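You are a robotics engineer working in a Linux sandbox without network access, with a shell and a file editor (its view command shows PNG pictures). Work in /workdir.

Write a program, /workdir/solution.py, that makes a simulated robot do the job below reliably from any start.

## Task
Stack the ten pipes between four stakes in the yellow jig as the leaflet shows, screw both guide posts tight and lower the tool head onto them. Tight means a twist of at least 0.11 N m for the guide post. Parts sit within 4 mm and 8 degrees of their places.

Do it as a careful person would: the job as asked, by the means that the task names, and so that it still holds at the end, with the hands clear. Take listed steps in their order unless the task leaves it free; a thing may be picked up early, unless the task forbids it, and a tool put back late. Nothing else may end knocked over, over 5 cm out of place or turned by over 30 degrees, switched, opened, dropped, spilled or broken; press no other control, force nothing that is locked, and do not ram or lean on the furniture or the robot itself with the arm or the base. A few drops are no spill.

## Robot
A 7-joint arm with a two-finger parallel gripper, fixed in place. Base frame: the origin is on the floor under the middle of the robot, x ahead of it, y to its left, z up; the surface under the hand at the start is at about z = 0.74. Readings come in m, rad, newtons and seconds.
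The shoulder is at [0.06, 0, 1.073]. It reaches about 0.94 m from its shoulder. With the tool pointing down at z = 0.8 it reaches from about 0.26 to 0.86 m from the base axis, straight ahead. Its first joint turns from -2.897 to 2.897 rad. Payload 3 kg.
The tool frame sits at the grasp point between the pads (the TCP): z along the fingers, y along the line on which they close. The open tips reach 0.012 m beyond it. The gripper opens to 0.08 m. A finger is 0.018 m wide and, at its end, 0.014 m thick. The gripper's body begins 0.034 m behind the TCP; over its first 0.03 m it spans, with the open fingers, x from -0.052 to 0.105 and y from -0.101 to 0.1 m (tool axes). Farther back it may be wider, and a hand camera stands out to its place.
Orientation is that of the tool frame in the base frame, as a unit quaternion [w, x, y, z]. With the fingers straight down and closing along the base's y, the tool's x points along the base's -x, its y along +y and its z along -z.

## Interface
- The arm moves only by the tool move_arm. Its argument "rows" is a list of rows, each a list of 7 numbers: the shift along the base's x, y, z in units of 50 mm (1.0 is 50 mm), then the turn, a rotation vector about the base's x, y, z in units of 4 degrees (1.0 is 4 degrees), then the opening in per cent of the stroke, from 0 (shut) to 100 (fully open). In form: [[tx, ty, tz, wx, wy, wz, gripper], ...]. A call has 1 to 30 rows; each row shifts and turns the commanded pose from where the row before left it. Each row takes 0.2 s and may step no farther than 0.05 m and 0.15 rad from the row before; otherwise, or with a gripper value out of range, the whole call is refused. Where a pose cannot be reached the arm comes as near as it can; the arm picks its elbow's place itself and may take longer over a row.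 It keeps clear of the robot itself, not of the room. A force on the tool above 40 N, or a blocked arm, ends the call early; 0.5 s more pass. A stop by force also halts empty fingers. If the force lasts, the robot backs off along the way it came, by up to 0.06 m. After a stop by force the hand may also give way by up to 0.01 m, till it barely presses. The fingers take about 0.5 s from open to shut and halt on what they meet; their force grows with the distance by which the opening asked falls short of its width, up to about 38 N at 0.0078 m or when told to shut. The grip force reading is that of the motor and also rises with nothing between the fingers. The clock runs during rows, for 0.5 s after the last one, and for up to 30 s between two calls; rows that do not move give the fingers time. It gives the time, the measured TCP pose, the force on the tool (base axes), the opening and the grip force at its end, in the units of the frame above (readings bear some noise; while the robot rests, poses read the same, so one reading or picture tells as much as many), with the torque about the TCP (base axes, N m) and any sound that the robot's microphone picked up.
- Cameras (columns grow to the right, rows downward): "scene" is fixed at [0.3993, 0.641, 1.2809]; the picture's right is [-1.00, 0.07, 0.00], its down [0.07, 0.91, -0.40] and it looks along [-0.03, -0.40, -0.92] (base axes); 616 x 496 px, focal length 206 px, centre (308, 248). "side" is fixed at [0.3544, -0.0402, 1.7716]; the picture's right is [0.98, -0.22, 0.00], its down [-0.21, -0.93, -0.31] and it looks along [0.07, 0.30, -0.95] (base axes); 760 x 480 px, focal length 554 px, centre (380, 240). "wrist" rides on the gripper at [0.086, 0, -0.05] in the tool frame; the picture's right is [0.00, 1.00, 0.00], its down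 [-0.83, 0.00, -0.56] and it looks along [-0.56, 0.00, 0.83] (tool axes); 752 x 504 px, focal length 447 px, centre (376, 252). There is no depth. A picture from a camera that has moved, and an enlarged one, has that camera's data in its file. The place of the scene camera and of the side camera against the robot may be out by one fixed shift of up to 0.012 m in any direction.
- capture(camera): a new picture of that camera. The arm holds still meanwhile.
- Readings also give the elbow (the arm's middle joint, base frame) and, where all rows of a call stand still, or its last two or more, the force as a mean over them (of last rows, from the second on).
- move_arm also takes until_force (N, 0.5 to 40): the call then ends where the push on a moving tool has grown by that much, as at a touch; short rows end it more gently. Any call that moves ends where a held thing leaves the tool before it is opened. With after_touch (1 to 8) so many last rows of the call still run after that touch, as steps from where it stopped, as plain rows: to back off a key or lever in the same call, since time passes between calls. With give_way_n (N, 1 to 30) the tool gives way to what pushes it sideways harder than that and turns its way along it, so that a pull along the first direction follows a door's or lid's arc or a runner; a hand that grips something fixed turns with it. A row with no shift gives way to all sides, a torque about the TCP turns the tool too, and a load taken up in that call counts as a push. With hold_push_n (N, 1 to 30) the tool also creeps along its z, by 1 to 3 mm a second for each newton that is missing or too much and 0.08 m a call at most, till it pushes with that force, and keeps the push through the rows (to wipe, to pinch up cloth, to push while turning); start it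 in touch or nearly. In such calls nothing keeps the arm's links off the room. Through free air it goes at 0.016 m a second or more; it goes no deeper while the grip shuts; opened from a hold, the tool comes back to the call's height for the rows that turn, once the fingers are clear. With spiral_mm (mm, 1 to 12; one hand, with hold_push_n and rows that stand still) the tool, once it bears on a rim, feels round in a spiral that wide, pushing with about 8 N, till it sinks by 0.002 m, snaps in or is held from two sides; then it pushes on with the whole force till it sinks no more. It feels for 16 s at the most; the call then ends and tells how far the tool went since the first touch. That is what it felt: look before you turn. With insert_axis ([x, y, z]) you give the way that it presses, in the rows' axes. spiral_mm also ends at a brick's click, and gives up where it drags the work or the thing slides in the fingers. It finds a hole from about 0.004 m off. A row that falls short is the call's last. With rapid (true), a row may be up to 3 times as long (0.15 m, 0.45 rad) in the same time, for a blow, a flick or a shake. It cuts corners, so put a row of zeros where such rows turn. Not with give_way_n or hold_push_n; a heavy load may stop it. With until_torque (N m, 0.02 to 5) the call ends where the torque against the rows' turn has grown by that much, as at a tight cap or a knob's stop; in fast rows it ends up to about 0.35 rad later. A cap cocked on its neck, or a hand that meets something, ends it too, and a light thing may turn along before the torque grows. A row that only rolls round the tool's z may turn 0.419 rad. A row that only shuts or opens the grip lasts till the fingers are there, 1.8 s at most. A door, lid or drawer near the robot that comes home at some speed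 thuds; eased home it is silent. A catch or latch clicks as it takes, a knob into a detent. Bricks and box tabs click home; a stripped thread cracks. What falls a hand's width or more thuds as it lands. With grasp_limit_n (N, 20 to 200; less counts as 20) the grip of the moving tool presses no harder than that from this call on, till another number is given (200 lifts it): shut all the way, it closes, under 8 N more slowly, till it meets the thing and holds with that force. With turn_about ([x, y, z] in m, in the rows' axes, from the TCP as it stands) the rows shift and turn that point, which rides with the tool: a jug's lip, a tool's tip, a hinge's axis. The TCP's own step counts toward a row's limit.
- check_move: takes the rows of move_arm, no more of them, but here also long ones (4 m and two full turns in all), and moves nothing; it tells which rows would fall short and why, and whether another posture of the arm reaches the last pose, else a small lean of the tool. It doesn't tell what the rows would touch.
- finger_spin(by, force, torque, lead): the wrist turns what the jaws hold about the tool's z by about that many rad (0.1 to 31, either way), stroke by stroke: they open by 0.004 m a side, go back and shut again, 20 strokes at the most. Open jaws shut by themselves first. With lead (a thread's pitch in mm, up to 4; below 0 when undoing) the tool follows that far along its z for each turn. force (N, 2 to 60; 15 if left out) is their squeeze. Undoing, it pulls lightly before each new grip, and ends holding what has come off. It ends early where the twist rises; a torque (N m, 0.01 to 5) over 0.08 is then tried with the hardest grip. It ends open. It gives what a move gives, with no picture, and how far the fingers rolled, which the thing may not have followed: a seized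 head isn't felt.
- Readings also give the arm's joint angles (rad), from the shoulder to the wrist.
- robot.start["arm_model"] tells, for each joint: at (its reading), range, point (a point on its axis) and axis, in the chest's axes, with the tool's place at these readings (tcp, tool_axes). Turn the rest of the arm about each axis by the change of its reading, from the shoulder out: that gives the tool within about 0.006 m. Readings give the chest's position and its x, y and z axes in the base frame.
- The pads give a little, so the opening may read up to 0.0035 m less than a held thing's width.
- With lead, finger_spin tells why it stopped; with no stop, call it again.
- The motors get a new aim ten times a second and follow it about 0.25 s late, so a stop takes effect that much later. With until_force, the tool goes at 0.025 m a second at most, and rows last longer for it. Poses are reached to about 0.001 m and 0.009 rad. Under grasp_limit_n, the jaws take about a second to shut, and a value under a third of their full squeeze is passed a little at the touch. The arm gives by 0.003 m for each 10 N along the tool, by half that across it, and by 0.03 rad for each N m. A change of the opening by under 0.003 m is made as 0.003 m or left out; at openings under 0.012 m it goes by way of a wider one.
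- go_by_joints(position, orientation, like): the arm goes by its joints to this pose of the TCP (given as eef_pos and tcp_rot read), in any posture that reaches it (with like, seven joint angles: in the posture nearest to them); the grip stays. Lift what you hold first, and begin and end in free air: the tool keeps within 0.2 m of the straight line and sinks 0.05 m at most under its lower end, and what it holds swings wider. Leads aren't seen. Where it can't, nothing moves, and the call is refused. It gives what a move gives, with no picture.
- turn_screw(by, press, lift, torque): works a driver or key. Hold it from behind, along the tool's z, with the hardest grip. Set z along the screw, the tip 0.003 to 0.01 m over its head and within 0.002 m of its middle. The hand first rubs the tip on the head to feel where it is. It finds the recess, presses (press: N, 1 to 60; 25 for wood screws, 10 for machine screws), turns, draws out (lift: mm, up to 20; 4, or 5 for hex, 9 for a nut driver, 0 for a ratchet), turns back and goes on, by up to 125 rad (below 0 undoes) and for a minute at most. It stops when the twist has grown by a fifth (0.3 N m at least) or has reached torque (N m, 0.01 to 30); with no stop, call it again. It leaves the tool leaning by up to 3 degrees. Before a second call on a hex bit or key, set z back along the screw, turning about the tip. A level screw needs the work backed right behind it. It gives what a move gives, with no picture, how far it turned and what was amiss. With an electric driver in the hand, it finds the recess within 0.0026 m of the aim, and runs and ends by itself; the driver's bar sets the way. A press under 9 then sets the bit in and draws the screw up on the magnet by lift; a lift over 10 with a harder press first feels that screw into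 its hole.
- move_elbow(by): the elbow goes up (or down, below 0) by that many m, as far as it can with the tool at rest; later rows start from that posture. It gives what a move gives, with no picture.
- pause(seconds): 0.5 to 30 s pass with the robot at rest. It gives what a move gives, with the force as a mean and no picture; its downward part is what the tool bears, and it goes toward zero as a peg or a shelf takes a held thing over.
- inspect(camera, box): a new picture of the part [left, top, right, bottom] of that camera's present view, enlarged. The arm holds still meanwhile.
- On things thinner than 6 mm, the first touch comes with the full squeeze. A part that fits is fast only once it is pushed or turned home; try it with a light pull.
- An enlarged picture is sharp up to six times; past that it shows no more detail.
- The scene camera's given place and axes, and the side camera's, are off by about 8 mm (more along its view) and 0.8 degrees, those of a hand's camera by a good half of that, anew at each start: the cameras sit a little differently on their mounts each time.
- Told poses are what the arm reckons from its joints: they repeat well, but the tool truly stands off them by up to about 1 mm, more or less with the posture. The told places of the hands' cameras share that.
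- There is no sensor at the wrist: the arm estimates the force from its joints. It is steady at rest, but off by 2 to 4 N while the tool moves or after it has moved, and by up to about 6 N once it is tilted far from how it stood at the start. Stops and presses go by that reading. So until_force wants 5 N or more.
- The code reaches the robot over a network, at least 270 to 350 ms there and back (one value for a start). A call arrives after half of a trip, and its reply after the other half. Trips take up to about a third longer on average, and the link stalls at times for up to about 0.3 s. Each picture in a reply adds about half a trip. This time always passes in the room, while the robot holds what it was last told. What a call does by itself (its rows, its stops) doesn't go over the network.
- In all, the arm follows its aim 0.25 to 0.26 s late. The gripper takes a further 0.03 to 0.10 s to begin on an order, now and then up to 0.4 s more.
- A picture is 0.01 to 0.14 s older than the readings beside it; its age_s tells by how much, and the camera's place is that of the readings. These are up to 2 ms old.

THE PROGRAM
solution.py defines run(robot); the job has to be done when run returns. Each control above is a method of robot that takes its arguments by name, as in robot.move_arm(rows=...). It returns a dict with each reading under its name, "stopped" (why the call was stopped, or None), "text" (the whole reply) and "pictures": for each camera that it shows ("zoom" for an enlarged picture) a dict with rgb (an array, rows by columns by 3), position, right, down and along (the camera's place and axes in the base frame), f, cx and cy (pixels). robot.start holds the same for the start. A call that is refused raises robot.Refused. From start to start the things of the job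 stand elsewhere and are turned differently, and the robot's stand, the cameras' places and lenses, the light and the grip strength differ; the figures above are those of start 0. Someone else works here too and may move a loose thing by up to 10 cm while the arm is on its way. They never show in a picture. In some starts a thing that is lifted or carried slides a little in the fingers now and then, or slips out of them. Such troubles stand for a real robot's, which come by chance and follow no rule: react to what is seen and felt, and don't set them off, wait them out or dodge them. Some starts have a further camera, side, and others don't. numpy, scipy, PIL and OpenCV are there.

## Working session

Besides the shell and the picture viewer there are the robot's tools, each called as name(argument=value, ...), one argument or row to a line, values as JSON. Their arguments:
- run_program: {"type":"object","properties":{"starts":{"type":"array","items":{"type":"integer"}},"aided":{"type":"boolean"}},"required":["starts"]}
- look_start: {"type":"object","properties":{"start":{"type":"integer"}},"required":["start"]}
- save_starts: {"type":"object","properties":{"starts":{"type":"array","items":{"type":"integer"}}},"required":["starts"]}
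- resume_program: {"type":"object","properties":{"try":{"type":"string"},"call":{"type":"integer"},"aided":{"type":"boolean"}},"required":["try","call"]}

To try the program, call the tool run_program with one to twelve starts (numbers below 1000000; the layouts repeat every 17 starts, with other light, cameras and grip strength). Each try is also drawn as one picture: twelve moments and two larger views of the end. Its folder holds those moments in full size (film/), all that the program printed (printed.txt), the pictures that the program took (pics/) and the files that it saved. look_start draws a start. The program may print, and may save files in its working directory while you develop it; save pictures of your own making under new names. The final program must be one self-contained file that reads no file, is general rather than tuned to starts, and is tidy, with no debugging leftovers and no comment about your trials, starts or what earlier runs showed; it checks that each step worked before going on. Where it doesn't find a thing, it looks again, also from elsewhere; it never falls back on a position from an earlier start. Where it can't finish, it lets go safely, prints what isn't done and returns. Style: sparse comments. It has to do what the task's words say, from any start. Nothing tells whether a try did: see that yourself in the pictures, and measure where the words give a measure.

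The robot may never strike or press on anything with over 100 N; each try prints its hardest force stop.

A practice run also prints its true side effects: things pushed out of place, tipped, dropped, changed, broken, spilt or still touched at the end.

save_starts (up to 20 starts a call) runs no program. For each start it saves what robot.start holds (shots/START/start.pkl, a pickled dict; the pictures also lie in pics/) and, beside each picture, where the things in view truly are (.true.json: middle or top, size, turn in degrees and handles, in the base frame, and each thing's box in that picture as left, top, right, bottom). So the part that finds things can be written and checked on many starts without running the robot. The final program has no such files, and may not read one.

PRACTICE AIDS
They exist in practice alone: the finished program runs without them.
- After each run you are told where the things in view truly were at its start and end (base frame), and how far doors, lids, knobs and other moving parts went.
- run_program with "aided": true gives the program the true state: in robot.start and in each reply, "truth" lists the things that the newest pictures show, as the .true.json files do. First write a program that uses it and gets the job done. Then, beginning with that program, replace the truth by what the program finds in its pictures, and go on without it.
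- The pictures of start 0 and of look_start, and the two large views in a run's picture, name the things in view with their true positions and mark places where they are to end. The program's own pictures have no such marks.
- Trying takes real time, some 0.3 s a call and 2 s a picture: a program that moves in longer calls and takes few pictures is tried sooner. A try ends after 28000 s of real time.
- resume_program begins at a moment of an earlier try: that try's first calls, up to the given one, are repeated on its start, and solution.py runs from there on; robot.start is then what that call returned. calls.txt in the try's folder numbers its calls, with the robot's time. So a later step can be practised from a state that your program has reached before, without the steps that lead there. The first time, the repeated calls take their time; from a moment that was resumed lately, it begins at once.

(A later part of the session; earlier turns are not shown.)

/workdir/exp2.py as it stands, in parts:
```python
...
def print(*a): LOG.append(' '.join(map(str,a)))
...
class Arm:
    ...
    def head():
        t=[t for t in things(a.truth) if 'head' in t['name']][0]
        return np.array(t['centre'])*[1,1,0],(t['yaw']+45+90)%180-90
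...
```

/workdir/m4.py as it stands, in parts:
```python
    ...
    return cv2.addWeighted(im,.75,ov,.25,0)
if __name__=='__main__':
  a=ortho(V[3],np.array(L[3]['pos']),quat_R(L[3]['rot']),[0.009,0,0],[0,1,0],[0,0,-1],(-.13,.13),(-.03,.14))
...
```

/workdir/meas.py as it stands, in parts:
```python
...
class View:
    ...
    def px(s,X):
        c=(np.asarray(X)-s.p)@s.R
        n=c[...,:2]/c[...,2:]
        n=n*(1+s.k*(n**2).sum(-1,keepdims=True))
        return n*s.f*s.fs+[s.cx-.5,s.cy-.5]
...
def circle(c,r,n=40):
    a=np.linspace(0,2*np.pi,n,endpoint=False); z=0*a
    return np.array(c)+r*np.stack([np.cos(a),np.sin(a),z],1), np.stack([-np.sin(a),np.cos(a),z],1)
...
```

run_program(
  starts=[0],
  aided=true,
)

```text
start 0: the program ran to its end; ended at 32 s after 18 calls; force stops 0; side effects: none; picture: runs/009_start0/film.png
truly, at the start (base frame, m): short pipe middle [0.204, 0.414, 0.771], turned 45.0 degrees; short pipe middle [0.574, 0.044, 0.771], turned 45.0 degrees; short pipe middle [0.247, 0.462, 0.771], turned 45.0 degrees; short pipe middle [0.616, 0.093, 0.771], turned 45.0 degrees; short pipe middle [0.289, 0.51, 0.771], turned 45.0 degrees; short pipe middle [0.662, 0.137, 0.771], turned 45.0 degrees; short pipe middle [0.337, 0.553, 0.771], turned 45.0 degrees; short pipe middle [0.705, 0.185, 0.771], turned 45.0 degrees; short pipe middle [0.379, 0.601, 0.771], turned 45.0 degrees; short pipe middle [0.757, 0.223, 0.771], turned 45.0 degrees; blue stake middle [0.136, 0.546, 0.783], turned -45.0 degrees; blue stake middle [0.175, 0.585, 0.783], turned -45.0 degrees; blue stake middle [0.214, 0.624, 0.783], turned -45.0 degrees; blue stake middle [0.253, 0.663, 0.783], turned -45.0 degrees; red tool head middle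 [0.371, 0.219, 0.783], turned -44.0 degrees; guide post middle [0.728, 0.007, 0.854], turned -45.0 degrees
truly, at the end (base frame, m): short pipe middle [0.204, 0.414, 0.771], turned 45.0 degrees; short pipe middle [0.574, 0.044, 0.771], turned 45.0 degrees; short pipe middle [0.247, 0.462, 0.771], turned 45.0 degrees; short pipe middle [0.616, 0.093, 0.771], turned 45.0 degrees; short pipe middle [0.289, 0.51, 0.771], turned 45.0 degrees; short pipe middle [0.662, 0.137, 0.771], turned 45.0 degrees; short pipe middle [0.337, 0.553, 0.771], turned 45.0 degrees; short pipe middle [0.705, 0.185, 0.771], turned 45.0 degrees; short pipe middle [0.379, 0.601, 0.771], turned 45.0 degrees; short pipe middle [0.757, 0.223, 0.771], turned 45.0 degrees; blue stake middle [0.136, 0.546, 0.783], turned -45.0 degrees; blue stake middle [0.175, 0.585, 0.783], turned -45.0 degrees; blue stake middle [0.214, 0.624, 0.783], turned -45.0 degrees; blue stake middle [0.253, 0.663, 0.783], turned -45.0 degrees; red tool head middle [0.371, 0.219, 0.783], turned -44.0 degrees; guide post middle [0.728, 0.007, 0.854], turned -45.0 degrees
3  0.43  1.48] [0.23, -0.1961, 1.2711] 10.5
 go z 1.0503 span 0.307 err [-0.1  0.7  0.3] [ 0.2 -0.1  0. ] 11.7 F [0.2, 0.6, 4.0] w 0.0801 0.1  
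   q [ 1.99 -1.25 -1.51  2.57 -2.79  0.6   1.61] [0.256, -0.24, 1.1758] 11.7
time: 11.7
eef_pos: [0.4769, 0.3227, 1.0503]
tcp_rot: [0.564, -0.303, 0.732, 0.234]
contact_force: [0.2, 0.6, 4.0]
ft_torque: [-0.43, 0.33, 0.11]
width: 0.0801
gripper_force: 0.1
joint angles: [1.988, -1.253, -1.506, 2.574, -2.794, 0.6, 1.606]
elbow: [0.256, -0.24, 1.1758]
joints allow a turn about the tool's z of: [0.873, -5.411]
chest position: [-0.0003, 0.0001, 1.0731]
chest axes: [[1.0, 0.0, 0.0], [0.0, 1.0, 0.0], [0.0, 0.0, 1.0]]
 go z 1.1200 span 0.507 err [0.3 0.  0. ] [0.1 0.1 0.3] 14.6 F [-1.5, 0.4, -1.4] w 0.0801 0.0  
   q [ 2.23 -0.66 -1.31  2.01 -0.64  1.38  0.35] [0.2309, -0.09, 1.336] 14.6
 go z 1.0493 span 0.458 err [ 0.1  0.3 -0.7] [-0.4 -0.1 -0.2] 16.6 F [-1.3, 2.1, 0.5] w 0.0801 0.0  
   q [ 2.68 -0.18 -1.73  2.15 -0.99  1.34  0.62] [0.1581, 0.0419, 1.3819] 16.6
 go z 1.0502 span 0.499 err [0.1 0.1 0.2] [0.2 0.  0. ] 19.9 F [-1.9, -0.2, 0.4] w 0.0801 0.1  
   q [ 2.24 -1.11 -1.51  2.07 -0.35  1.2   0.14] [0.299, -0.169, 1.2179] 19.9
 go z 1.2005 span 0.551 err [0.5 0.1 0.5] [ 0.  -0.1 -0.2] 22.0 F [-0.7, 1.6, 0.0] w 0.0801 0.0  
   q [ 2.22 -0.59 -1.23  1.84 -0.56  1.53  0.3 ] [0.214, -0.075, 1.351] 22.0
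time: 25.8
eef_pos: [0.4769, 0.3217, 1.1498]
tcp_rot: [0.594, -0.295, 0.707, 0.246]
contact_force: [0.8, -2.1, 3.9]
ft_torque: [-0.39, 0.44, 0.27]
width: 0.0801
gripper_force: 0.1
joint angles: [1.946, -1.295, -1.307, 2.55, -2.587, 0.59, 1.461]
elbow: [0.243, -0.248, 1.1799]
chest position: [-0.0003, 0.0001, 1.0731]
chest axes: [[1.0, 0.0, 0.0], [0.0, 1.0, 0.0], [0.0, 0.0, 1.0]]
   q [ 1.95 -1.3  -1.31  2.55 -2.59  0.59  1.46] [0.243, -0.248, 1.1799] 25.8
 go z 1.0446 span 0.321 err [-0.2  0.3 44.6] [-0.3  0.2 -0.1] 27.4 F [0.1, -2.3, 4.8] w 0.0801 0.1  ['out of reach, approached as far as the arm can: row 3 (row 3: joint 2, 5 at its end (1 is at the shoulder); short by 0.007 m and 0.0 rad)']
   q [ 1.98 -1.72 -1.63  2.62 -2.86  0.72  1.19] [0.2588, -0.2539, 1.0211] 27.4
 go z 1.1511 span 0.308 err [0.5 0.1 1.1] [0.2 0.1 0.3] 29.0 F [1.2, -1.9, 3.7] w 0.0801 0.0  
   q [ 1.98 -1.43 -1.32  2.57 -2.55  0.65  1.32] [0.2559, -0.2529, 1.138] 29.0
 go z 1.1506 span 0.523 err [ 0.8 -0.9  0.6] [ 0.1  0.  -0.2] 31.9 F [-0.5, -0.5, -0.3] w 0.0801 0.0  
   q [ 2.34 -0.87 -1.24  1.93 -0.8   1.57  0.47] [0.2709, -0.108, 1.2979] 31.9
```

```bash
cd /workdir && head -c 3800 runs/009_start0/printed.txt
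```

```text
 go z 1.1199 span 0.507 err [ 0.6 -0.1 -0.1] [0.1 0.  0.2] 1.9 F [-1.1, 0.6, -1.6] w 0.0801 0.0  
   q [ 0.92 -0.1  -0.25  2.05 -0.02  1.18 -0.12] [0.106, 0.0261, 1.3951] 1.9
45 {'stopped': None, 'text': 'every row is in reach', 'every row is in reach': '', 'truth': [{'name': 'short pipe', 'centre': [0.204, 0.414, 0.771], 'size': [0.034, 0.14, 0.034], 'yaw': 45.0, 'tilt': 0, 'foot_top_z': [0.755, 0.788]}, {'name': 'short pipe', 'centre': [0.574, 0.044, 0.771], 'size': [0.034, 0.14, 0.034], 'yaw': 45.0, 'tilt': 0, 'foot_top_z': [0.755, 0.788]}, {'name': 'short pipe', 'centre': [0.247, 0.462, 0.771], 'size': [0.034, 0.14, 0.034], 'yaw': 45.0, 'tilt': 0, 'foot_top_z': [0.755, 0.788]}, {'name': 'short pipe', 'centre': [0.616, 0.093, 0.771], 'size': [0.034, 0.14, 0.034], 'yaw': 45.0, 'tilt': 0, 'foot_top_z': [0.755, 0.788]}, {'name': 'short pipe', 'centre': [0.289, 0.51, 0.771], 'size': [0.034, 0.14, 0.034], 'yaw': 45.0, 'tilt': 0, 'foot_top_z': [0.755, 0.788]}, {'name': 'short pipe', 'centre': [0.662, 0.137, 0.771], 'size': [0.034, 0.14, 0.034], 'yaw': 45.0, 'tilt': 0, 'foot_top_z': [0.755, 0.788]}, {'name': 'short pipe', 'centre': [0.337, 0.553, 0.771], 'size': [0.034, 0.14, 0.034], 'yaw': 45.0, 'tilt': 0, 'foot_top_z': [0.755, 0.788]}, {'name': 'short pipe', 'centre': [0.705, 0.185, 0.771], 'size': [0.034, 0.14, 0.034], 'yaw': 45.0, 'tilt': 0, 'foot_top_z': [0.755, 0.788]}, {'name': 'short pipe', 'centre': [0.379, 0.601, 0.771], 'size': [0.034, 0.14, 0.034], 'yaw': 45.0, 'tilt': 0, 'foot_top_z': [0.755, 0.788]}, {'name': 'short pipe', 'centre': [0.757, 0.223, 0.771], 'size': [0.034, 0.14, 0.034], 'yaw': 45.0, 'tilt': 0, 'foot_top_z': [0.755, 0.788]}, {'name': 'blue stake', 'centre': [0.136, 0.546, 0.783], 'size': [0.012, 0.012, 0.075], 'yaw': -45.0, 'tilt': 0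, 'foot_top_z': [0.746, 0.821]}, {'name': 'blue stake', 'centre': [0.175, 0.585, 0.783], 'size': [0.012, 0.012, 0.075], 'yaw': -45.0, 'tilt': 0, 'foot_top_z': [0.746, 0.821]}, {'name': 'blue stake', 'centre': [0.214, 0.624, 0.783], 'size': [0.012, 0.012, 0.075], 'yaw': -45.0, 'tilt': 0, 'foot_top_z': [0.746, 0.821]}, {'name': 'blue stake', 'centre': [0.253, 0.663, 0.783], 'size': [0.012, 0.012, 0.075], 'yaw': -45.0, 'tilt': 0, 'foot_top_z': [0.746, 0.821]}, {'name': 'red tool head', 'centre': [0.371, 0.219, 0.783], 'size': [0.272, 0.05, 0.087], 'yaw': -44.0, 'tilt': 0, 'foot_top_z': [0.74, 0.827]}, {'name': 'guide post', 'centre': [0.728, 0.007, 0.854], 'size': [0.024, 0.024, 0.199], 'yaw': -45.0, 'tilt': 0, 'foot_top_z': [0.754, 0.953]}]}
60 {'stopped': None, 'text': 'every row is in reach', 'every row is in reach': '', 'truth': [{'name': 'short pipe', 'centre': [0.204, 0.414, 0.771], 'size': [0.034, 0.14, 0.034], 'yaw': 45.0, 'tilt': 0, 'foot_top_z': [0.755, 0.788]}, {'name': 'short pipe', 'centre': [0.574, 0.044, 0.771], 'size': [0.034, 0.14, 0.034], 'yaw': 45.0, 'tilt': 0, 'foot_top_z': [0.755, 0.788]}, {'name': 'short pipe', 'centre': [0.247, 0.462, 0.771], 'size': [0.034, 0.14, 0.034], 'yaw': 45.0, 'tilt': 0, 'foot_top_z': [0.755, 0.788]}, {'name': 'short pipe', 'centre': [0.616, 0.093, 0.771], 'size': [0.034, 0.14, 0.034], 'yaw': 45.0, 'tilt': 0, 'foot_top_z': [0.755, 0.788]}, {'name': 'short pipe', 'centre': [0.289, 0.51, 0.771], 'size': [0.034, 0.14, 0.034], 'yaw': 45.0, 'tilt': 0, 'foot_top_z': [0.755, 0.788]}, {'name': 'short pipe', 'centre': [0.662, 0.137, 0.771], 'size': [0.034, 0.14, 0.034], 'yaw': 45.0, 'tilt': 0, 'foot_top_z': [0.755, 0.788]}, {'name': 'short pipe', 'centre': [0.337, 0.553, 0.771], 'size': [0.034, 0.14, 0.034], 'yaw': 45.0, 'tilt': 0, 'foot_top_z':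 [0.755, 0.788]}, {'name': 'short pipe', 'centre': [0.705, 0.185, 0.771], 'size': [0.034, 0.14, 0.034], 'yaw': 45.0, 'tilt': 0, 'foot_top_z': [0.755, 0.788]}, {'name': 'short pipe', 'centre': [0.379, 0.
```

```bash
cd /workdir && sed "s/'truth'.*//" runs/009_start0/printed.txt | head -20 | cut -c1-420
```

```text
 go z 1.1199 span 0.507 err [ 0.6 -0.1 -0.1] [0.1 0.  0.2] 1.9 F [-1.1, 0.6, -1.6] w 0.0801 0.0  
   q [ 0.92 -0.1  -0.25  2.05 -0.02  1.18 -0.12] [0.106, 0.0261, 1.3951] 1.9
45 {'stopped': None, 'text': 'every row is in reach', 'every row is in reach': '', 
60 {'stopped': None, 'text': 'every row is in reach', 'every row is in reach': '', 
75 {'stopped': None, 'text': 'every row is in reach', 'every row is in reach': '', 
90 {'stopped': None, 'text': 'would fall short: row 2 (row 2: joint 5 at its end (1 is at the shoulder); short by 0.097 m and 0.035 rad; another posture of the arm reaches the last pose)', 'would fall short': 'row 2 (row 2: joint 5 at its end (1 is at the shoulder); short by 0.097 m and 0.035 rad; another posture of the arm reaches the last pose)', 
would fall short: row 1 (row 1: the arm is stretched; short by 0.262 m and 0.0 rad; no clear posture reaches the last pose from here)
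 go z 1.0513 span 0.366 err [ 0.1 -0.2  1.3] [ 0.1  0.2 -0.1] 5.4 F [-0.3, -0.2, 0.2] w 0.0801 0.0  
   q [ 0.93 -0.21 -0.28  2.55  0.06  0.27 -0.19] [0.0849, -0.0049, 1.399] 5.4
 go z 1.0507 span 0.325 err [-0.6  0.5  0.7] [-0.1  0.1  0.2] 6.6 F [0.3, -2.5, 1.3] w 0.0801 0.1  
   q [ 1.33 -0.22 -0.62  2.68  0.3  -0.14 -0.44] [0.106, -0.015, 1.3959] 6.6
 go z 1.0499 span 0.304 err [ 0.5  0.1 -0.1] [0.2 0.1 0.1] 10.5 F [-0.3, -1.9, 4.3] w 0.0801 0.1  
   q [ 1.97 -0.93 -1.44  2.51 -2.33  0.43  1.48] [0.23, -0.1961, 1.2711] 10.5
 go z 1.0503 span 0.307 err [-0.1  0.7  0.3] [ 0.2 -0.1  0. ] 11.7 F [0.2, 0.6, 4.0] w 0.0801 0.1  
   q [ 1.99 -1.25 -1.51  2.57 -2.79  0.6   1.61] [0.256, -0.24, 1.1758] 11.7
time: 11.7
eef_pos: [0.4769, 0.3227, 1.0503]
tcp_rot: [0.564, -0.303, 0.732, 0.234]
contact_force: [0.2, 0.6, 4.0]
ft_torque: [-0.43, 0.33, 0.11]
```

```bash
cd /workdir && cat > colstat.py <<'E'
from meas import *
import glob
U=np.array([1,-1,0])/2**.5; V=np.array([1,1,0])/2**.5; Z=np.array([0,0,1.])
np.set_printoptions(precision=0,suppress=True,linewidth=200)
for d in sorted(glob.glob('runs/008*')):
    L=pickle.load(open(d+'/log.pkl','rb'))
    T=[t for l in L[:12] for t in l['truth']]
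    J=np.array([t for t in T if t['name']=='guide post'][0]['centre'])-.4*U+.045*V; J[2]=0
    P=lambda u,v,z: J+u*U+v*V+z*Z
    vs=[View(l['pic']) for l in L if l['tag'] in('jig','survey')]
    def col(pts):
        o=[]
        for v in vs:
            for p in v.px(np.array(pts)):
                if 5<p[0]<745 and 5<p[1]<380: o.append(v.rgb[int(p[1]),int(p[0])])
        return np.median(o,0)
    h=[t for t in T if 'head' in t['name']][0]['centre']
    med=np.median(np.concatenate([v.rgb[:380:4,::4].reshape(-1,3) for v in vs]),0)
    print(d[-3:],'med',med,'wood',col([P(u,v,.74) for u in(-.46,.46,-.17,.17) for v in np.arange(-.19,.0,.02)]),'yel',col([P(u,0,.75) for u in np.arange(-.06,.06,.01)]),
      'pipe',col([P(u,v,.7715) for u in(-.3,-.26,-.22,.22,.26,.3) for v in(-.128,-.064,0,.064)]),'knurl',col([P(.4,v,.881) for v in(-.045,.045)]),'red',col([np.array(h)+[0,0,.03]]),
      'bright',np.array([np.median(v.rgb[:380]) for v in vs]))
E
python3 colstat.py; python3 - <<'E'
import pickle,cv2,numpy as np
L=pickle.load(open('/workdir/runs/008_start202/log.pkl','rb'))
r=[l for l in L if l['tag']=='lost'][3:]+[l for l in L if l['tag']=='headsrc']
L2=pickle.load(open('/workdir/runs/008_start203/log.pkl','rb'))
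h=[l for l in L2 if l['tag'] in('headheld','end')]
j=[l for l in L2 if l['tag'] in('jig',)]
a=cv2.resize(r[1]['pic']['rgb'][40:200,200:540],None,fx=2.21,fy=2.21,interpolation=cv2.INTER_CUBIC)
a=np.pad(a,((0,504-a.shape[0]),(0,752-a.shape[1]),(0,0)))
S=np.vstack([np.hstack([a,r[3]['pic']['rgb']]),np.hstack([h[0]['pic']['rgb'],h[1]['pic']['rgb']]),np.hstack([j[0]['pic']['rgb'],j[3]['pic']['rgb']])])
cv2.imwrite('/workdir/v/a.png',S[...,::-1])
E
```

```text
201 med [147. 114.  78.] wood [158. 121.  89.] yel [219. 174.  51.] pipe [72. 60. 64.] knurl [28. 22. 18.] red [213.  78.  78.] bright [122.  96. 124. 100. 121.  99.  96. 104.  98. 104.]
202 med [121.  98.  65.] wood [127. 103.  73.] yel [180. 149.  41.] pipe [69. 62. 64.] knurl [33. 31. 28.] red [162.  59.  57.] bright [103.  75. 102.  81. 104.  90.  94.  84.  88.  94.]
203 med [109.  85.  53.] wood [109.  84.  55.] yel [168. 136.  33.] pipe [42. 36. 35.] knurl [40. 34. 25.] red [146.  50.  46.] bright [90. 68. 90. 72. 77. 69. 85. 76. 70. 75.]
204 med [132.  99.  60.] wood [134. 100.  66.] yel [201. 157.  37.] pipe [64. 53. 50.] knurl [38. 32. 26.] red [181.  58.  48.] bright [111.  84. 101.  75. 102.  92. 104.  83.  80.  89.]
205 med [104.  86.  58.] wood [115.  94.  68.] yel [165. 140.  39.] pipe [47. 42. 46.] knurl [18. 14. 11.] red [146.  63.  64.] bright [90. 76. 88. 73. 80. 72. 70. 84. 78. 80.]
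206 med [130. 105.  71.] wood [134. 106.  76.] yel [198. 165.  50.] pipe [56. 49. 52.] knurl [74. 66. 50.] red [184.  94.  94.] bright [111.  84. 117.  83. 100.  94.  91. 105.  89.  98.]
207 med [125. 101.  64.] wood [136. 108.  74.] yel [185. 153.  41.] pipe [54. 46. 47.] knurl [38. 37. 36.] red [171.  70.  64.] bright [106.  78. 102.  82.  99.  89.  81.  93.  88.  96.]
208 med [114.  87.  60.] wood [120.  91.  65.] yel [182. 144.  41.] pipe [52. 43. 46.] knurl [48. 42. 40.] red [169.  82.  81.] bright [99. 73. 94. 82. 87. 79. 84. 77. 76. 76.]
209 med [139. 113.  76.] wood [147. 118.  84.] yel [217. 181.  52.] pipe [76. 68. 70.] knurl [36. 32. 31.] red [209. 103. 103.] bright [125.  98. 124.  96. 114. 105. 105. 103.  98.  94.]
210 med [125. 101.  72.] wood [131. 106.  80.] yel [189. 158.  46.] pipe [67. 59. 67.] knurl [27. 24. 24.] red [172.  70.  74.] bright [ 98.  79. 110.  88.  97.  82.  93. 102.  93.  95.]
211 med [121.  94.  61.] wood [129.  98.  66.] yel [185. 149.  37.] pipe [61. 51. 53.] knurl [32. 28. 26.] red [170.  54.  50.] bright [105.  81.  94.  81.  94.  94.  96.  73.  84.  83.]
212 med [113.  89.  62.] wood [118.  91.  69.] yel [169. 137.  41.] pipe [59. 51. 56.] knurl [28. 22. 18.] red [145.  46.  46.] bright [ 88.  75.  92.  71.  78.  74.  80. 101.  92.  93.]
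```

View /workdir/v/a.png

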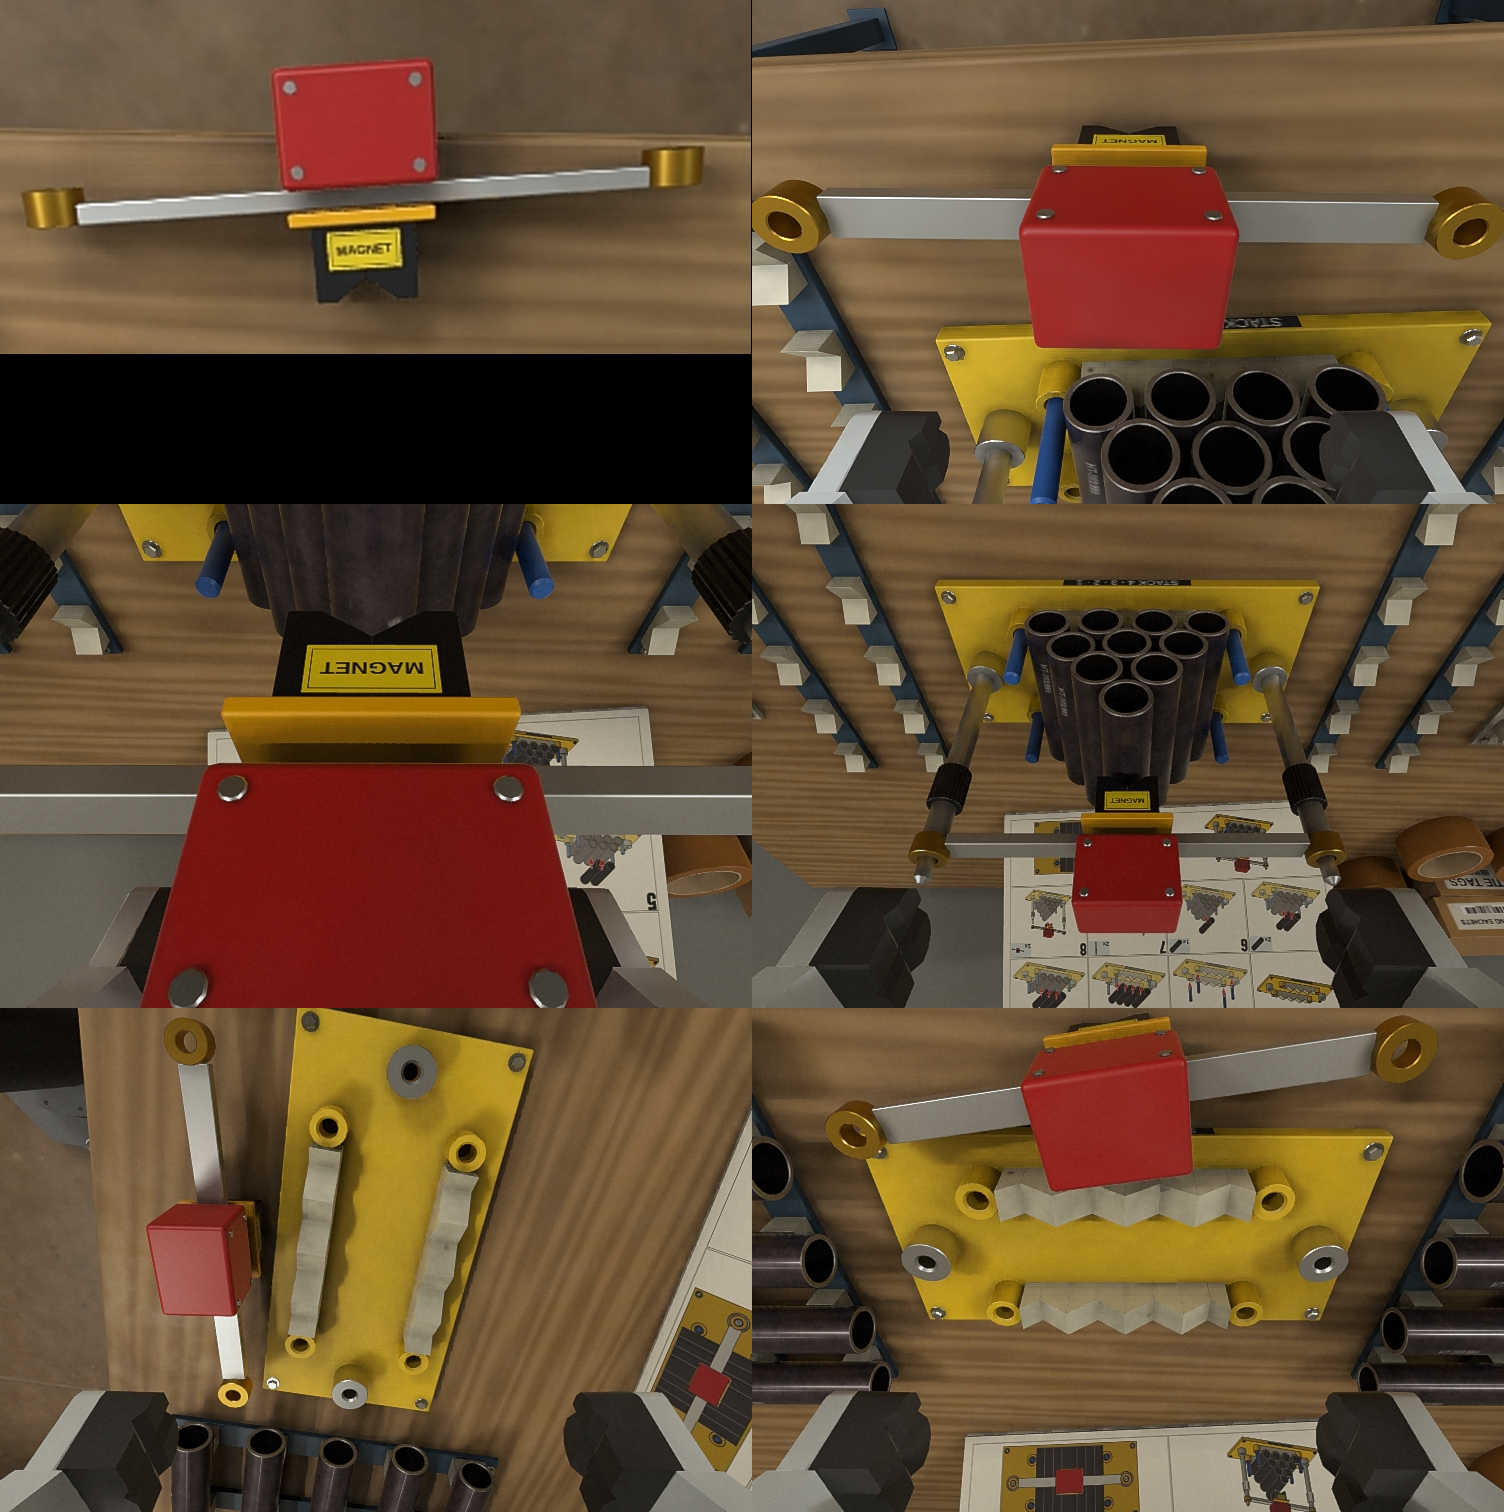

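```bash
mkdir -p /workdir/src && cd /workdir && cat > src/a_geom.py <<'E'
"""Builds the pipe stack in the yellow jig: stakes, pipes 4-3-2-1, guide posts, tool head."""
from collections import namedtuple

import cv2
import numpy as np
from scipy import ndimage
from scipy.spatial.transform import Rotation

X, Y, Z = np.eye(3)
DEG = np.pi / 180
TABLE = 0.74
SHOULDER = np.array([0.06, 0, 1.073])


class Trouble(Exception):
    """A step that can't be done."""


# ---------------------------------------------------------------- geometry

def unit(v):
    return v / np.maximum(np.linalg.norm(v, axis=-1, keepdims=True), 1e-9)


def dot(a, b):
    return np.einsum("...i,...i", a, b)


def angle(a, b):
    return np.arccos(np.clip(dot(unit(a), unit(b)), -1, 1))


def pose(shift=(0, 0, 0), turn=(0, 0, 0)):
    """4x4 poses from shifts and rotation vectors, one or many."""
    shift, turn = np.broadcast_arrays(np.asarray(shift, float), np.asarray(turn, float))
    T = np.zeros(shift.shape[:-1] + (4, 4))
    T[..., :3, :3] = Rotation.from_rotvec(turn.reshape(-1, 3).copy()).as_matrix().reshape(shift.shape + (3,))
    T[..., :3, 3], T[..., 3, 3] = shift, 1
    return T


def origin(T):
    return T[..., :3, 3]


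def axis(T, k=2):
    return T[..., :3, k]


def rotated(T, v):
    return v @ np.swapaxes(T[..., :3, :3], -1, -2)


def placed(T, points):
    return rotated(T, points) + (origin(T)[..., None, :] if T.ndim > 2 else origin(T))


def shifted(T, by):
    return pose(by) @ T


def turned(T, by, about=None):
    about = origin(T) if about is None else about
    return pose(about, by) @ pose(-about) @ T


def swing(a, b):
    """The shortest rotation vector that takes direction a to b."""
    return unit(np.cross(a, b) + 1e-7 * X) * angle(a, b)[..., None]


def turn_between(A, B):
    return Rotation.from_matrix(B[:3, :3] @ A[:3, :3].T).as_rotvec()


def steps(low, high, step):
    return np.linspace(low, high, int(np.ceil((high - low) / step - 1e-6)) + 1)


def grid(*ranges):
    return np.stack(np.meshgrid(*ranges, indexing="ij"), -1).reshape(-1, len(ranges))


# ---------------------------------------------------------------- shapes

PLAIN, YELLOW, BLUE, STEEL, BLACK, RED = range(6)
Solid = namedtuple("Solid", "centre half radius tint bore drawn")


def box(centre, size, tint=PLAIN, drawn=True):
    return Solid(np.array(centre, float), np.array(size) / 2, 0, tint, 0, drawn)


def rod(low, high, width, tint=PLAIN, at=(0, 0), bore=0, drawn=True):
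    half = np.array([width, width, high - low]) / 2
    return Solid(np.array([*at, (low + high) / 2]), half, width / 2, tint, bore / 2, drawn)


def edge_samples(solid, spacing):
    """Rows of point, tangent, the two faces' normals, outline radius and tint."""
    def along(half):
        count = max(2, round(2 * half / spacing))
        return (2 * (np.arange(count) + 0.5) / count - 1) * half

    def row(point, tangent, first, second, radius=0):
        return [*(solid.centre + point), *tangent, *first, *second, radius, solid.tint]

    half, rows = solid.half, []
    if solid.radius:
        rows += [row(z * Z, side * Z, 0 * Z, 0 * Z, solid.radius) for side in (1, -1) for z in along(half[2])]
        for a in np.arange(20) * np.pi / 10:
            out = np.cos(a) * X + np.sin(a) * Y
            for cap in (Z, -Z):
                rows.append(row(solid.radius * out + half * cap, np.cross(Z, out), cap, out))
                if solid.bore:
                    rows.append(row(solid.bore * out + half * cap, np.cross(Z, out), cap, cap))
    else:
        for run, first, second in ((X, Y, Z), (Y, Z, X), (Z, X, Y)):
            for a, b in grid((1, -1), (1, -1)):
                corner = half * (a * first + b * second)
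                rows += [row(corner + s * run, run, a * first, b * second) for s in along(half @ run)]
    return rows


class Shape:
    """A rigid thing made of boxes and of rods along its z."""

    def __init__(self, solids, spacing=0.005):
        self.solids = solids
        self.centres = np.array([s.centre for s in solids])
        self.halves = np.array([s.half for s in solids])
        self.radii = np.array([s.radius for s in solids])
        self.extent = np.linalg.norm(abs(self.centres) + self.halves, axis=1).max()
        rows = np.array([r for s in solids if s.drawn for r in edge_samples(s, spacing)]).reshape(-1, 14)
        lifted = rows[:, :3] + rows[:, 12:13] * Y + 2e-4 * (rows[:, 6:9] + rows[:, 9:12])
        self.edges = rows[self.distance(lifted) > -1e-4]

    def distance(self, points):
        q = abs(points[..., None, :] - self.centres) - self.halves
        a, b, up = q[..., 0] + self.radii, q[..., 1] + self.radii, q[..., 2]
        side = np.hypot(np.maximum(a, 0), np.maximum(b, 0)) + np.minimum(np.maximum(a, b), 0) - self.radii
        return (np.hypot(np.maximum(side, 0), np.maximum(up, 0)) + np.minimum(np.maximum(side, up), 0)).min(-1)

    def surface(self, spacing):
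        """Points spread over the faces."""
        points = []
        for s in self.solids:
            block = grid(*(steps(-h, h, spacing) for h in s.half))
            block = block[(abs(block) > s.half - 1e-6).any(1)]
            if s.radius:
                block[:, :2] *= s.radius / np.maximum(np.hypot(block[:, 0], block[:, 1]), s.radius)[:, None]
            points.append(block + s.centre)
        points = np.concatenate(points)
        return points[self.distance(points) > -1e-3]

    def outline(self, T, eye, stride=1):
        """Edge points at pose(s) T as an eye sees them, with outward normal, weight and whether they bound it."""
        rows = self.edges[::stride]
        point, tangent, first, second, radius = rows[:, :3], rows[:, 3:6], rows[:, 6:9], rows[:, 9:12], rows[:, 12]
        sight = dot(np.swapaxes(T[..., :3, :3], -1, -2), (eye - origin(T))[..., None, :])[..., None, :] - point
        across = np.cross(tangent, sight)
        gap = np.maximum(np.sqrt(dot(across, across)), 0.02)
        normal = across * (np.where(dot(across, first + second) < 0, -1, 1) / gap)[..., None]
        front, back = dot(sight, first) > 0, dot(sight, second) > 0
        weight = (front | back | (radius > 0)) * gap / np.sqrt(dot(sight, sight))
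        point = point + normal * (radius * (1 + (radius / gap) ** 2 / 2))[..., None]
        return placed(T, point), rotated(T, normal), weight, (front ^ back) | (radius > 0), rows[:, 13].astype(int)
E
cat > src/c_vision.py <<'E'
# ---------------------------------------------------------------- vision

def ramp(value, low, high):
    return np.clip((value - low) / (high - low), 0, 1)


def tints(rgb):
    """How well each pixel matches each tint; rgb is scaled so that the jig's red channel is 1."""
    r, g, b = np.moveaxis(rgb + 0.03, -1, 0)
    light, warm, rosy, sandy = (r + g + b) / 3, (r - b) / (r + b), (r - g) / (r + g), (g - b) / (g + b)
    return np.stack([
        np.ones_like(r),
        ramp(sandy, 0.27, 0.38) * ramp(rosy, 0.25, 0.18),
        ramp(-warm, 0.22, 0.38) * ramp(b - r, 0.15, 0.28),
        ramp(warm, 0.21, 0.13) * ramp(warm, -0.2, -0.1) * ramp(light, 0.62, 0.46),
        ramp(light, 0.34, 0.2) * ramp(warm, 0.32, 0.22) * ramp(warm, -0.25, -0.15),
        ramp(rosy - np.maximum(sandy, 0), 0.1, 0.22)], -1)


class Camera:
    """What is learnt about a camera: the error of its mount and the brightness of its pictures."""

    def __init__(self):
        self.mount, self.light = np.zeros(6), 190.0


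class View:
    def __init__(self, picture, camera, rows=None):
        self.camera, self.rgb, self.f = camera, picture["rgb"], picture["f"]
        self.centre = np.array([picture["cx"], picture["cy"]]) - 0.5
        self.size = np.array([self.rgb.shape[1], rows or self.rgb.shape[0]])
        axes = np.stack([picture["right"], picture["down"], picture["along"]], 1)
        self.told = pose(picture["position"], Rotation.from_matrix(axes).as_rotvec())
        smooth = cv2.GaussianBlur(self.rgb.astype(np.float32), (0, 0), 0.7) / camera.light
        self.colour, self.tints = np.sqrt(smooth + 0.02), tints(smooth)

    @property
    def pose(self):
        return self.told @ pose(self.camera.mount[:3], self.camera.mount[3:])

    def pixels(self, points):
        local = placed(np.linalg.inv(self.pose), points)
        return local[..., :2] * self.f / np.maximum(local[..., 2:], 1e-3) + self.centre

    def shows(self, pixels):
        return ((pixels > 2) & (pixels < self.size - 3)).all(-1)

    def on_level(self, pixels, z):
        T = self.pose
        rays = rotated(T, np.c_[(pixels - self.centre) / self.f, np.ones(len(pixels))])
        return origin(T) + rays * (z - T[2, 3]) / np.minimum(rays[:, 2:], -1e-3)

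    def sample(self, pixels, tint):
        """Colour, and the match with the given tints, at a table of pixels."""
        where = pixels.astype(np.float32)
        nearest = np.clip(np.rint(where).astype(int), 0, self.size - 1)
        colour = cv2.remap(self.colour, where, None, cv2.INTER_LINEAR, borderMode=cv2.BORDER_REPLICATE)
        return colour, self.tints[nearest[..., 1], nearest[..., 0], tint]


class Thing:
    def __init__(self, shape, T):
        self.shape, self.pose = shape, T

    def distance(self, points):
        return self.shape.distance(placed(np.linalg.inv(self.pose), points))


def hidden(points, eye, things):
    """Which points have one of the things between them and the eye."""
    line = points[:, None] + unit(eye - points)[:, None] * (0.003 + 0.17 * np.linspace(0, 1, 36)[:, None] ** 1.5)
    covered = np.zeros(line.shape[:2], bool)
    for thing in things:
        near = np.linalg.norm(line - origin(thing.pose), axis=-1) < thing.shape.extent
        covered[near] |= thing.distance(line[near]) < -4e-4
    return covered.any(1)


def agreement(views, shape, poses, reach, stride=1):
    """For each pose, from 0 to 1: how well the pictures show the shape's colours, and its edges within reach."""
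    total, count = 0, 0
    for view in views:
        points, normal, weight, rim, tint = shape.outline(poses, origin(view.pose), stride)
        inner, outer = view.pixels(points - reach * normal), view.pixels(points + reach * normal)
        (a, match_a), (b, match_b) = view.sample(inner, tint), view.sample(outer, tint)
        contrast = np.tanh(np.linalg.norm(a - b, axis=-1) / 0.15)
        match = np.where(rim, match_a * (1 - 0.4 * match_b * (tint != PLAIN)), np.maximum(match_a, match_b))
        weight = weight * view.shows(inner)
        total = total + (weight * match * np.where(tint == PLAIN, contrast, 0.3 + 0.7 * contrast)).sum(1)
        count = count + weight.sum(1)
    return total / (count + 0.1 * len(tint))


def settle(views, shape, T, shift, turn, reaches=(0.005, 0.004, 0.003, 0.003, 0.002, 0.002, 0.0015, 0.001)):
    """A random search round T for the pose that agrees best; shift and turn are its spreads in the thing's axes."""
    rng = np.random.default_rng(0)
    mean, spread = np.zeros(6), np.diag(np.r_[shift * np.ones(3), turn * np.ones(3)] ** 2)
    for reach in reaches:
        tries = rng.multivariate_normal(mean, spread, 160)
        tries[0] = mean
        scores = agreement(views, shape, T @ pose(tries[:, :3], tries[:, 3:]), reach, 3)
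        best = tries[np.argsort(-scores)[:16]]
        mean, spread = best.mean(0), 0.3 * spread + 0.7 * np.cov(best.T)
    return T @ pose(mean[:3], mean[3:])


def edge_offsets(view, shape, T, reach, keep):
    """How many pixels outward of each edge point the picture has its edge."""
    points, normal, weight, rim, tint = (a[keep] for a in shape.outline(T, origin(view.pose)))
    scale = view.f / np.linalg.norm(points - origin(view.pose), axis=1)
    s = steps(-reach - 1.5, reach + 1.5, 0.5)
    pixels = view.pixels(points[:, None] + normal[:, None] * (s / scale[:, None])[..., None])
    colour, match = view.sample(pixels, tint[:, None])
    slope = np.linalg.norm(colour[:, 2:] - colour[:, :-2], axis=-1)
    before, at, after = slope[:, 1:-3], slope[:, 2:-2], slope[:, 3:-1]
    tinted = np.where((rim & (tint != PLAIN))[:, None], match[:, :-6] * (1 - 0.7 * match[:, 6:]), 1)
    merit = (at >= before) * (at > after) * np.sqrt(at) * (0.15 + tinted) * np.exp(-0.5 * (s[3:-3] / reach) ** 2)
    k = np.arange(len(points)), merit.argmax(1)
    offset = s[3:-3][k[1]] + 0.25 * (before[k] - after[k]) / np.minimum(before[k] - 2 * at[k] + after[k], -1e-6)
    found = (merit[k] > 0) & (at[k] > 0.02)
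    return points, normal * scale[:, None], np.where(found, offset, 99.0), weight * view.shows(pixels[:, len(s) // 2])


def align(views, thing, sigma, reaches=(5, 3, 2, 2), others=(), frame=None, calibrate=False):
    """Fits the thing's edges to the pictures and returns the share of them that is found.

    sigma says how far it may shift and turn in the frame (by default the base's axes at its origin).
    With calibrate, the camera's mount is fitted too."""
    frame = pose(origin(thing.pose)) if frame is None else frame
    start, camera = np.linalg.inv(frame) @ thing.pose, views[0].camera
    prior = 1 / np.r_[np.maximum(sigma, 1e-7), np.repeat([0.006, 0.012] if calibrate else [1e-7, 1e-7], 3)] ** 2
    x, keeps = np.zeros(12), []
    for view in views:
        points, _, weight, _, _ = thing.shape.outline(thing.pose, origin(view.pose))
        keep = (weight > 0) & view.shows(view.pixels(points))
        keep[keep] = ~hidden(points[keep], origin(view.pose), [thing, *others])
        keeps.append(keep)
    if sum(keep.sum() for keep in keeps) < 12:
        return 0.0
    for reach in reaches:
        rows = []
        for view, keep in zip(views, keeps):
            if keep.any():
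                points, normal, offset, weight = edge_offsets(view, thing.shape, thing.pose, reach, keep)
                levers = [np.c_[normal @ F[:3, :3], np.cross(points - origin(F), normal) @ F[:3, :3]]
                          for F in (frame, view.pose)]
                rows.append(np.c_[levers[0], -levers[1], offset, weight * min(1, 60 / keep.sum())])
        rows = np.concatenate(rows)
        J, offset, weight, step = rows[:, :12], rows[:, 12], rows[:, 13], np.zeros(12)
        for spread in np.geomspace(reach, max(0.5, reach / 5), 6):
            w = weight / (1 + ((offset - J @ step) / spread) ** 2) ** 2
            step = np.linalg.solve(J.T * w @ J + np.diag(prior), J.T @ (w * offset) - prior * x)
        x += step
        thing.pose = frame @ pose(x[:3], x[3:6]) @ start
        camera.mount = camera.mount + step[6:] * calibrate
    return weight @ (abs(offset - J @ step) < 1) / (weight.sum() + 3)
E
cat > dev.py <<'E'
import pickle,glob,sys,time,numpy as np,cv2
np.set_printoptions(precision=4,suppress=True,linewidth=170)
def source(parts=None):
    return '\n\n'.join(open(f).read() for f in sorted(glob.glob('/workdir/src/*.py')) if parts is None or f.split('/')[-1][0] in parts)
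U=np.array([1,-1,0])/2**.5; V=np.array([1,1,0])/2**.5
def load(run):
    L=pickle.load(open(glob.glob(f'/workdir/runs/{run}')[0]+'/log.pkl','rb'))
    T=[t for l in L[:12] for t in l['truth']]
    J=np.array([t for t in T if t['name']=='guide post'][0]['centre'])-.4*U+.045*V; J[2]=.75
    return L,J
def draw(view,things,k=2,crop=None,hid=None):
    im=cv2.resize(np.ascontiguousarray(view.rgb[...,::-1]),None,fx=k,fy=k,interpolation=cv2.INTER_CUBIC)
    for t in things:
        P,_,w,_,_=t.shape.outline(t.pose,view.pose[:3,3]); P=P[w>0]
        if hid and len(P): P=P[~hid(P,view.pose[:3,3],things)]
        for p in view.pixels(P):
            if abs(p).max()<3000: cv2.circle(im,tuple(np.round(((p+.5)*k-.5)*16).astype(int).tolist()),14,(0,255,0),-1,cv2.LINE_AA,4)
    if crop: im=im[int(crop[1]*k):int(crop[3]*k),int(crop[0]*k):int(crop[2]*k)]
    return im
def sheet(ims,cols,out='/workdir/v/a.png',scale=1):
    h=max(i.shape[0] for i in ims);w=max(i.shape[1] for i in ims)
    ims=[np.pad(i,((0,h-i.shape[0]),(0,w-i.shape[1]),(0,0))) for i in ims]
    ims+=[ims[0]*0]*(-len(ims)%cols)
    S=np.vstack([np.hstack(ims[i:i+cols]) for i in range(0,len(ims),cols)])
    cv2.imwrite(out,cv2.resize(S,None,fx=scale,fy=scale,interpolation=cv2.INTER_AREA) if scale!=1 else S)
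E
cat > t_cal.py <<'E'
from dev import *
exec(source('ac'))
JIG=Shape([box((0,0,-.005),(.3,.15,.01),YELLOW)]+[rod(0,.022,.03,at=(s*.124,0),bore=.0105) for s in(1,-1)]+[rod(0,.0215,.024,YELLOW,at=(s*.083,t*.045),bore=.0125) for s in(1,-1) for t in (1,-1)]+[box((0,t*.045,.013),(.14,.02,.026),drawn=False) for t in(1,-1)],.008)
out={}
for d in sorted(glob.glob('runs/00[78]*')):
    L,J=load(d[5:]); cam=Camera(); t0=time.time()
    vs=[View(l['pic'],cam,385) for l in L if l['tag']=='jig']
    jig=Thing(JIG,pose(J+[.004,-.003,0],[0,0,-44*DEG]))
    q=align(vs,jig,[.02,.02,.003,0,0,.1],(20,14,10,6),calibrate=True)
    q=align(vs,jig,[.02,.02,.003,0,0,.1],(4,3,2,2,2),calibrate=True)
    print(d[-3:],round(q,2),(origin(jig.pose)-J)*1000,np.degrees(turn_between(pose(turn=[0,0,-45*DEG]),jig.pose))[2].round(2),(cam.mount[:3]*1000).round(1),np.degrees(cam.mount[3:]).round(2),round(time.time()-t0,1))
    out[d[5:]]=(cam.mount,jig.pose)
pickle.dump(out,open('cal.pkl','wb'))
sheet([draw(v,[jig],1.25,hid=hidden) for v in vs],2)
E
python3 t_cal.py
```

```text
101 0.89 [-0.261  -2.0759  0.869 ] -0.02 [-0.1 -1.  -5.9] [ 0.01 -0.04  0.12] 0.2
103 0.9 [ 0.3193 -0.4321  1.8895] -0.28 [ 2.3 -1.   4.5] [-0.63 -0.56  0.33] 0.2
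104 0.88 [-0.7964 -0.6171  1.5253] 0.13 [ -2.6  -6.3 -10.8] [-0.5  -0.23 -0.36] 0.1
107 0.92 [ 0.7444 -0.9179  2.4443] -0.14 [ 2.7  1.5 -3.3] [-0.18  0.2  -0.46] 0.1
108 0.89 [ 1.319  -0.0835  1.3581] -0.17 [ 1.6 -1.1  3.3] [ 0.13 -0.06 -0.47] 0.1
112 0.91 [-0.5659  0.3887  1.5148] -0.23 [-2.4  2.4 -4.3] [-0.38  0.02  0.26] 0.1
113 0.9 [-0.1507  1.125   2.1461] -0.27 [3.1 4.4 4.7] [-0.01  0.07  0.15] 0.1
117 0.89 [ 0.6137 -0.1161  1.654 ] -0.14 [-0.7  0.6 -8.9] [ 0.05 -0.22  0.08] 0.1
201 0.81 [-0.0901 -0.6713  1.4199] -0.31 [-3.1 -3.6  3. ] [-0.38  0.04  0.33] 0.1
202 0.92 [1.5731 0.2    1.7157] -0.03 [-1.9  0.3  6.7] [ 0.15  0.17 -0.22] 0.1
203 0.89 [-0.0219  0.3161  0.8613] -0.13 [ 1.6  7.1 11.1] [-0.16 -0.07  0.01] 0.1
204 0.91 [ 0.9304 -0.9569  1.6495] -0.12 [-4.2 -2.4 -6.8] [ 0.23 -0.03  0.38] 0.1
205 0.88 [ 0.4188 -0.572   1.7881] -0.14 [0.3 4.  8.5] [0.57 0.64 0.26] 0.1
206 0.89 [-1.3347 -0.1361  1.405 ] -0.4 [-2.   5.2  3.9] [-0.23 -0.19  0.1 ] 0.1
207 0.92 [-0.5886 -0.8865  0.9352] -0.17 [-1.5  0.5 -4.6] [-0.32 -0.06 -0.19] 0.1
208 0.88 [0.2492 0.5173 1.6012] -0.35 [-1.8 -0.7  0.9] [-0.47 -0.12  0.3 ] 0.1
209 0.91 [-0.3041  0.5818  1.9902] -0.02 [ 1.  -2.8 -2.7] [-0.23  0.57 -0.38] 0.1
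210 0.89 [ 0.7046 -1.0323  1.6648] 0.09 [ 1.7 -1.7 -8.4] [0.14 0.11 0.11] 0.1
211 0.91 [-0.2872 -0.5368  0.6845] 0.29 [ 1.1 -1.8 -9. ] [0.05 0.08 0.05] 0.1
212 0.86 [-0.1275  0.2151  2.1022] 0.03 [ 0.5 -3.   6.5] [ 0.65  0.11 -0.13] 0.1
```

```bash
cd /workdir && cat > dimfit.py <<'E'
from dev import *
exec(source('ac'))
def dimfit(make,th,sets,sig=.002,iters=(4,3,2,2,2,2),fixed=()):
    names=list(th); th0=np.array([th[k] for k in names],float); t=th0.copy(); n=len(t)
    mk=lambda t: make(**dict(zip(names,t)))
    for reach in iters:
        S=mk(t); H=np.diag([1/(1e-7 if k in fixed else sig)**2 for k in names]); g=-H@(t-th0); qs=[]
        D=[]
        for i in range(n):
            d=mk(t+np.eye(n)[i]*2e-6)
            D.append(d if len(d.edges)==len(S.edges) else None)
        for views,thing,sigma,cal,others in sets:
            thing.shape=S; qs.append(align(views,thing,sigma,(reach,2),calibrate=cal,others=others))
            rows=[]
            for v in views:
                e=origin(v.pose); P,_,w,_,_=S.outline(thing.pose,e); keep=(w>0)&v.shows(v.pixels(P))
                keep[keep]=~hidden(P[keep],e,[thing,*others])
                if not keep.any(): continue
                P,N,o,w=edge_offsets(v,S,thing.pose,reach,keep)
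                lev=[np.c_[N@F[:3,:3],np.cross(P-origin(F),N)@F[:3,:3]] for F in(pose(origin(thing.pose)),v.pose)]
                Jt=np.stack([dot(d.outline(thing.pose,e)[0][keep]-P,N)/2e-6 if d else 0*o for d in D],1)
                rows.append(np.c_[Jt,lev[0],-lev[1],o,w])
            r=np.concatenate(rows); Jm,o,w=r[:,:-2],r[:,-2],r[:,-1]; w=w/(1+(o/(reach/2.5))**2)**2
            A=Jm.T*w@Jm; b=Jm.T@(w*o)
            A[n:,n:]+=np.diag(1/np.r_[np.maximum(sigma,1e-7),[.01]*6 if cal else [1e-7]*6]**2)
            K=A[:n,n:]@np.linalg.inv(A[n:,n:]); H=H+A[:n,:n]-K@A[n:,:n]; g=g+b[:n]-K@b[n:]
        t=t+np.linalg.solve(H,g)
    print('q',np.round(np.mean(qs),3),np.round(np.min(qs),3),{k:round(float(x)*1000,2) for k,x in zip(names,t)})
    return dict(zip(names,t))
if __name__=='__main__':
    def make(a,b,th,bu,bz,bd,bi,su,sv,sz,sd,si):
        return Shape([box((0,0,-th/2),(a,b,th),YELLOW)]+[rod(0,bz,bd,at=(s*bu,0),bore=bi) for s in(1,-1)]+[rod(0,sz,sd,YELLOW,at=(s*su,t*sv),bore=si) for s in(1,-1) for t in (1,-1)]+[box((0,t*.045,.013),(.14,.02,.026),drawn=False) for t in(1,-1)],.0081)
    cal=pickle.load(open('cal.pkl','rb')); sets=[]; Js=[]
    for r,(m,T) in cal.items():
        L,J=load(r); cam=Camera(); cam.mount=m; Js.append(J)
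        sets.append(([View(l['pic'],cam,385) for l in L if l['tag']=='jig'],Thing(None,T),[.02,.02,.01,0,0,.1],True,[]))
    th=dimfit(make,dict(a=.3,b=.15,th=.01,bu=.124,bz=.022,bd=.03,bi=.0105,su=.083,sv=.045,sz=.0215,sd=.024,si=.0125),sets)
    E=np.array([origin(s[1].pose)-J for s,J in zip(sets,Js)])*1000; print(E.mean(0),E.std(0))
    sheet([draw(v,[sets[9][1]],2,hid=hidden,crop=(100,40,660,390)) for v in sets[9][0][1::2]],1)
E
python3 dimfit.py
```

```text
q 0.917 0.901 {'a': 298.64, 'b': 149.25, 'th': 9.79, 'bu': 123.38, 'bz': 21.6, 'bd': 30.06, 'bi': 9.91, 'su': 82.62, 'sv': 44.81, 'sz': 21.68, 'sd': 23.82, 'si': 11.77}
[ 0.1225 -0.2639  1.3907] [0.7    0.7127 0.4492]
```

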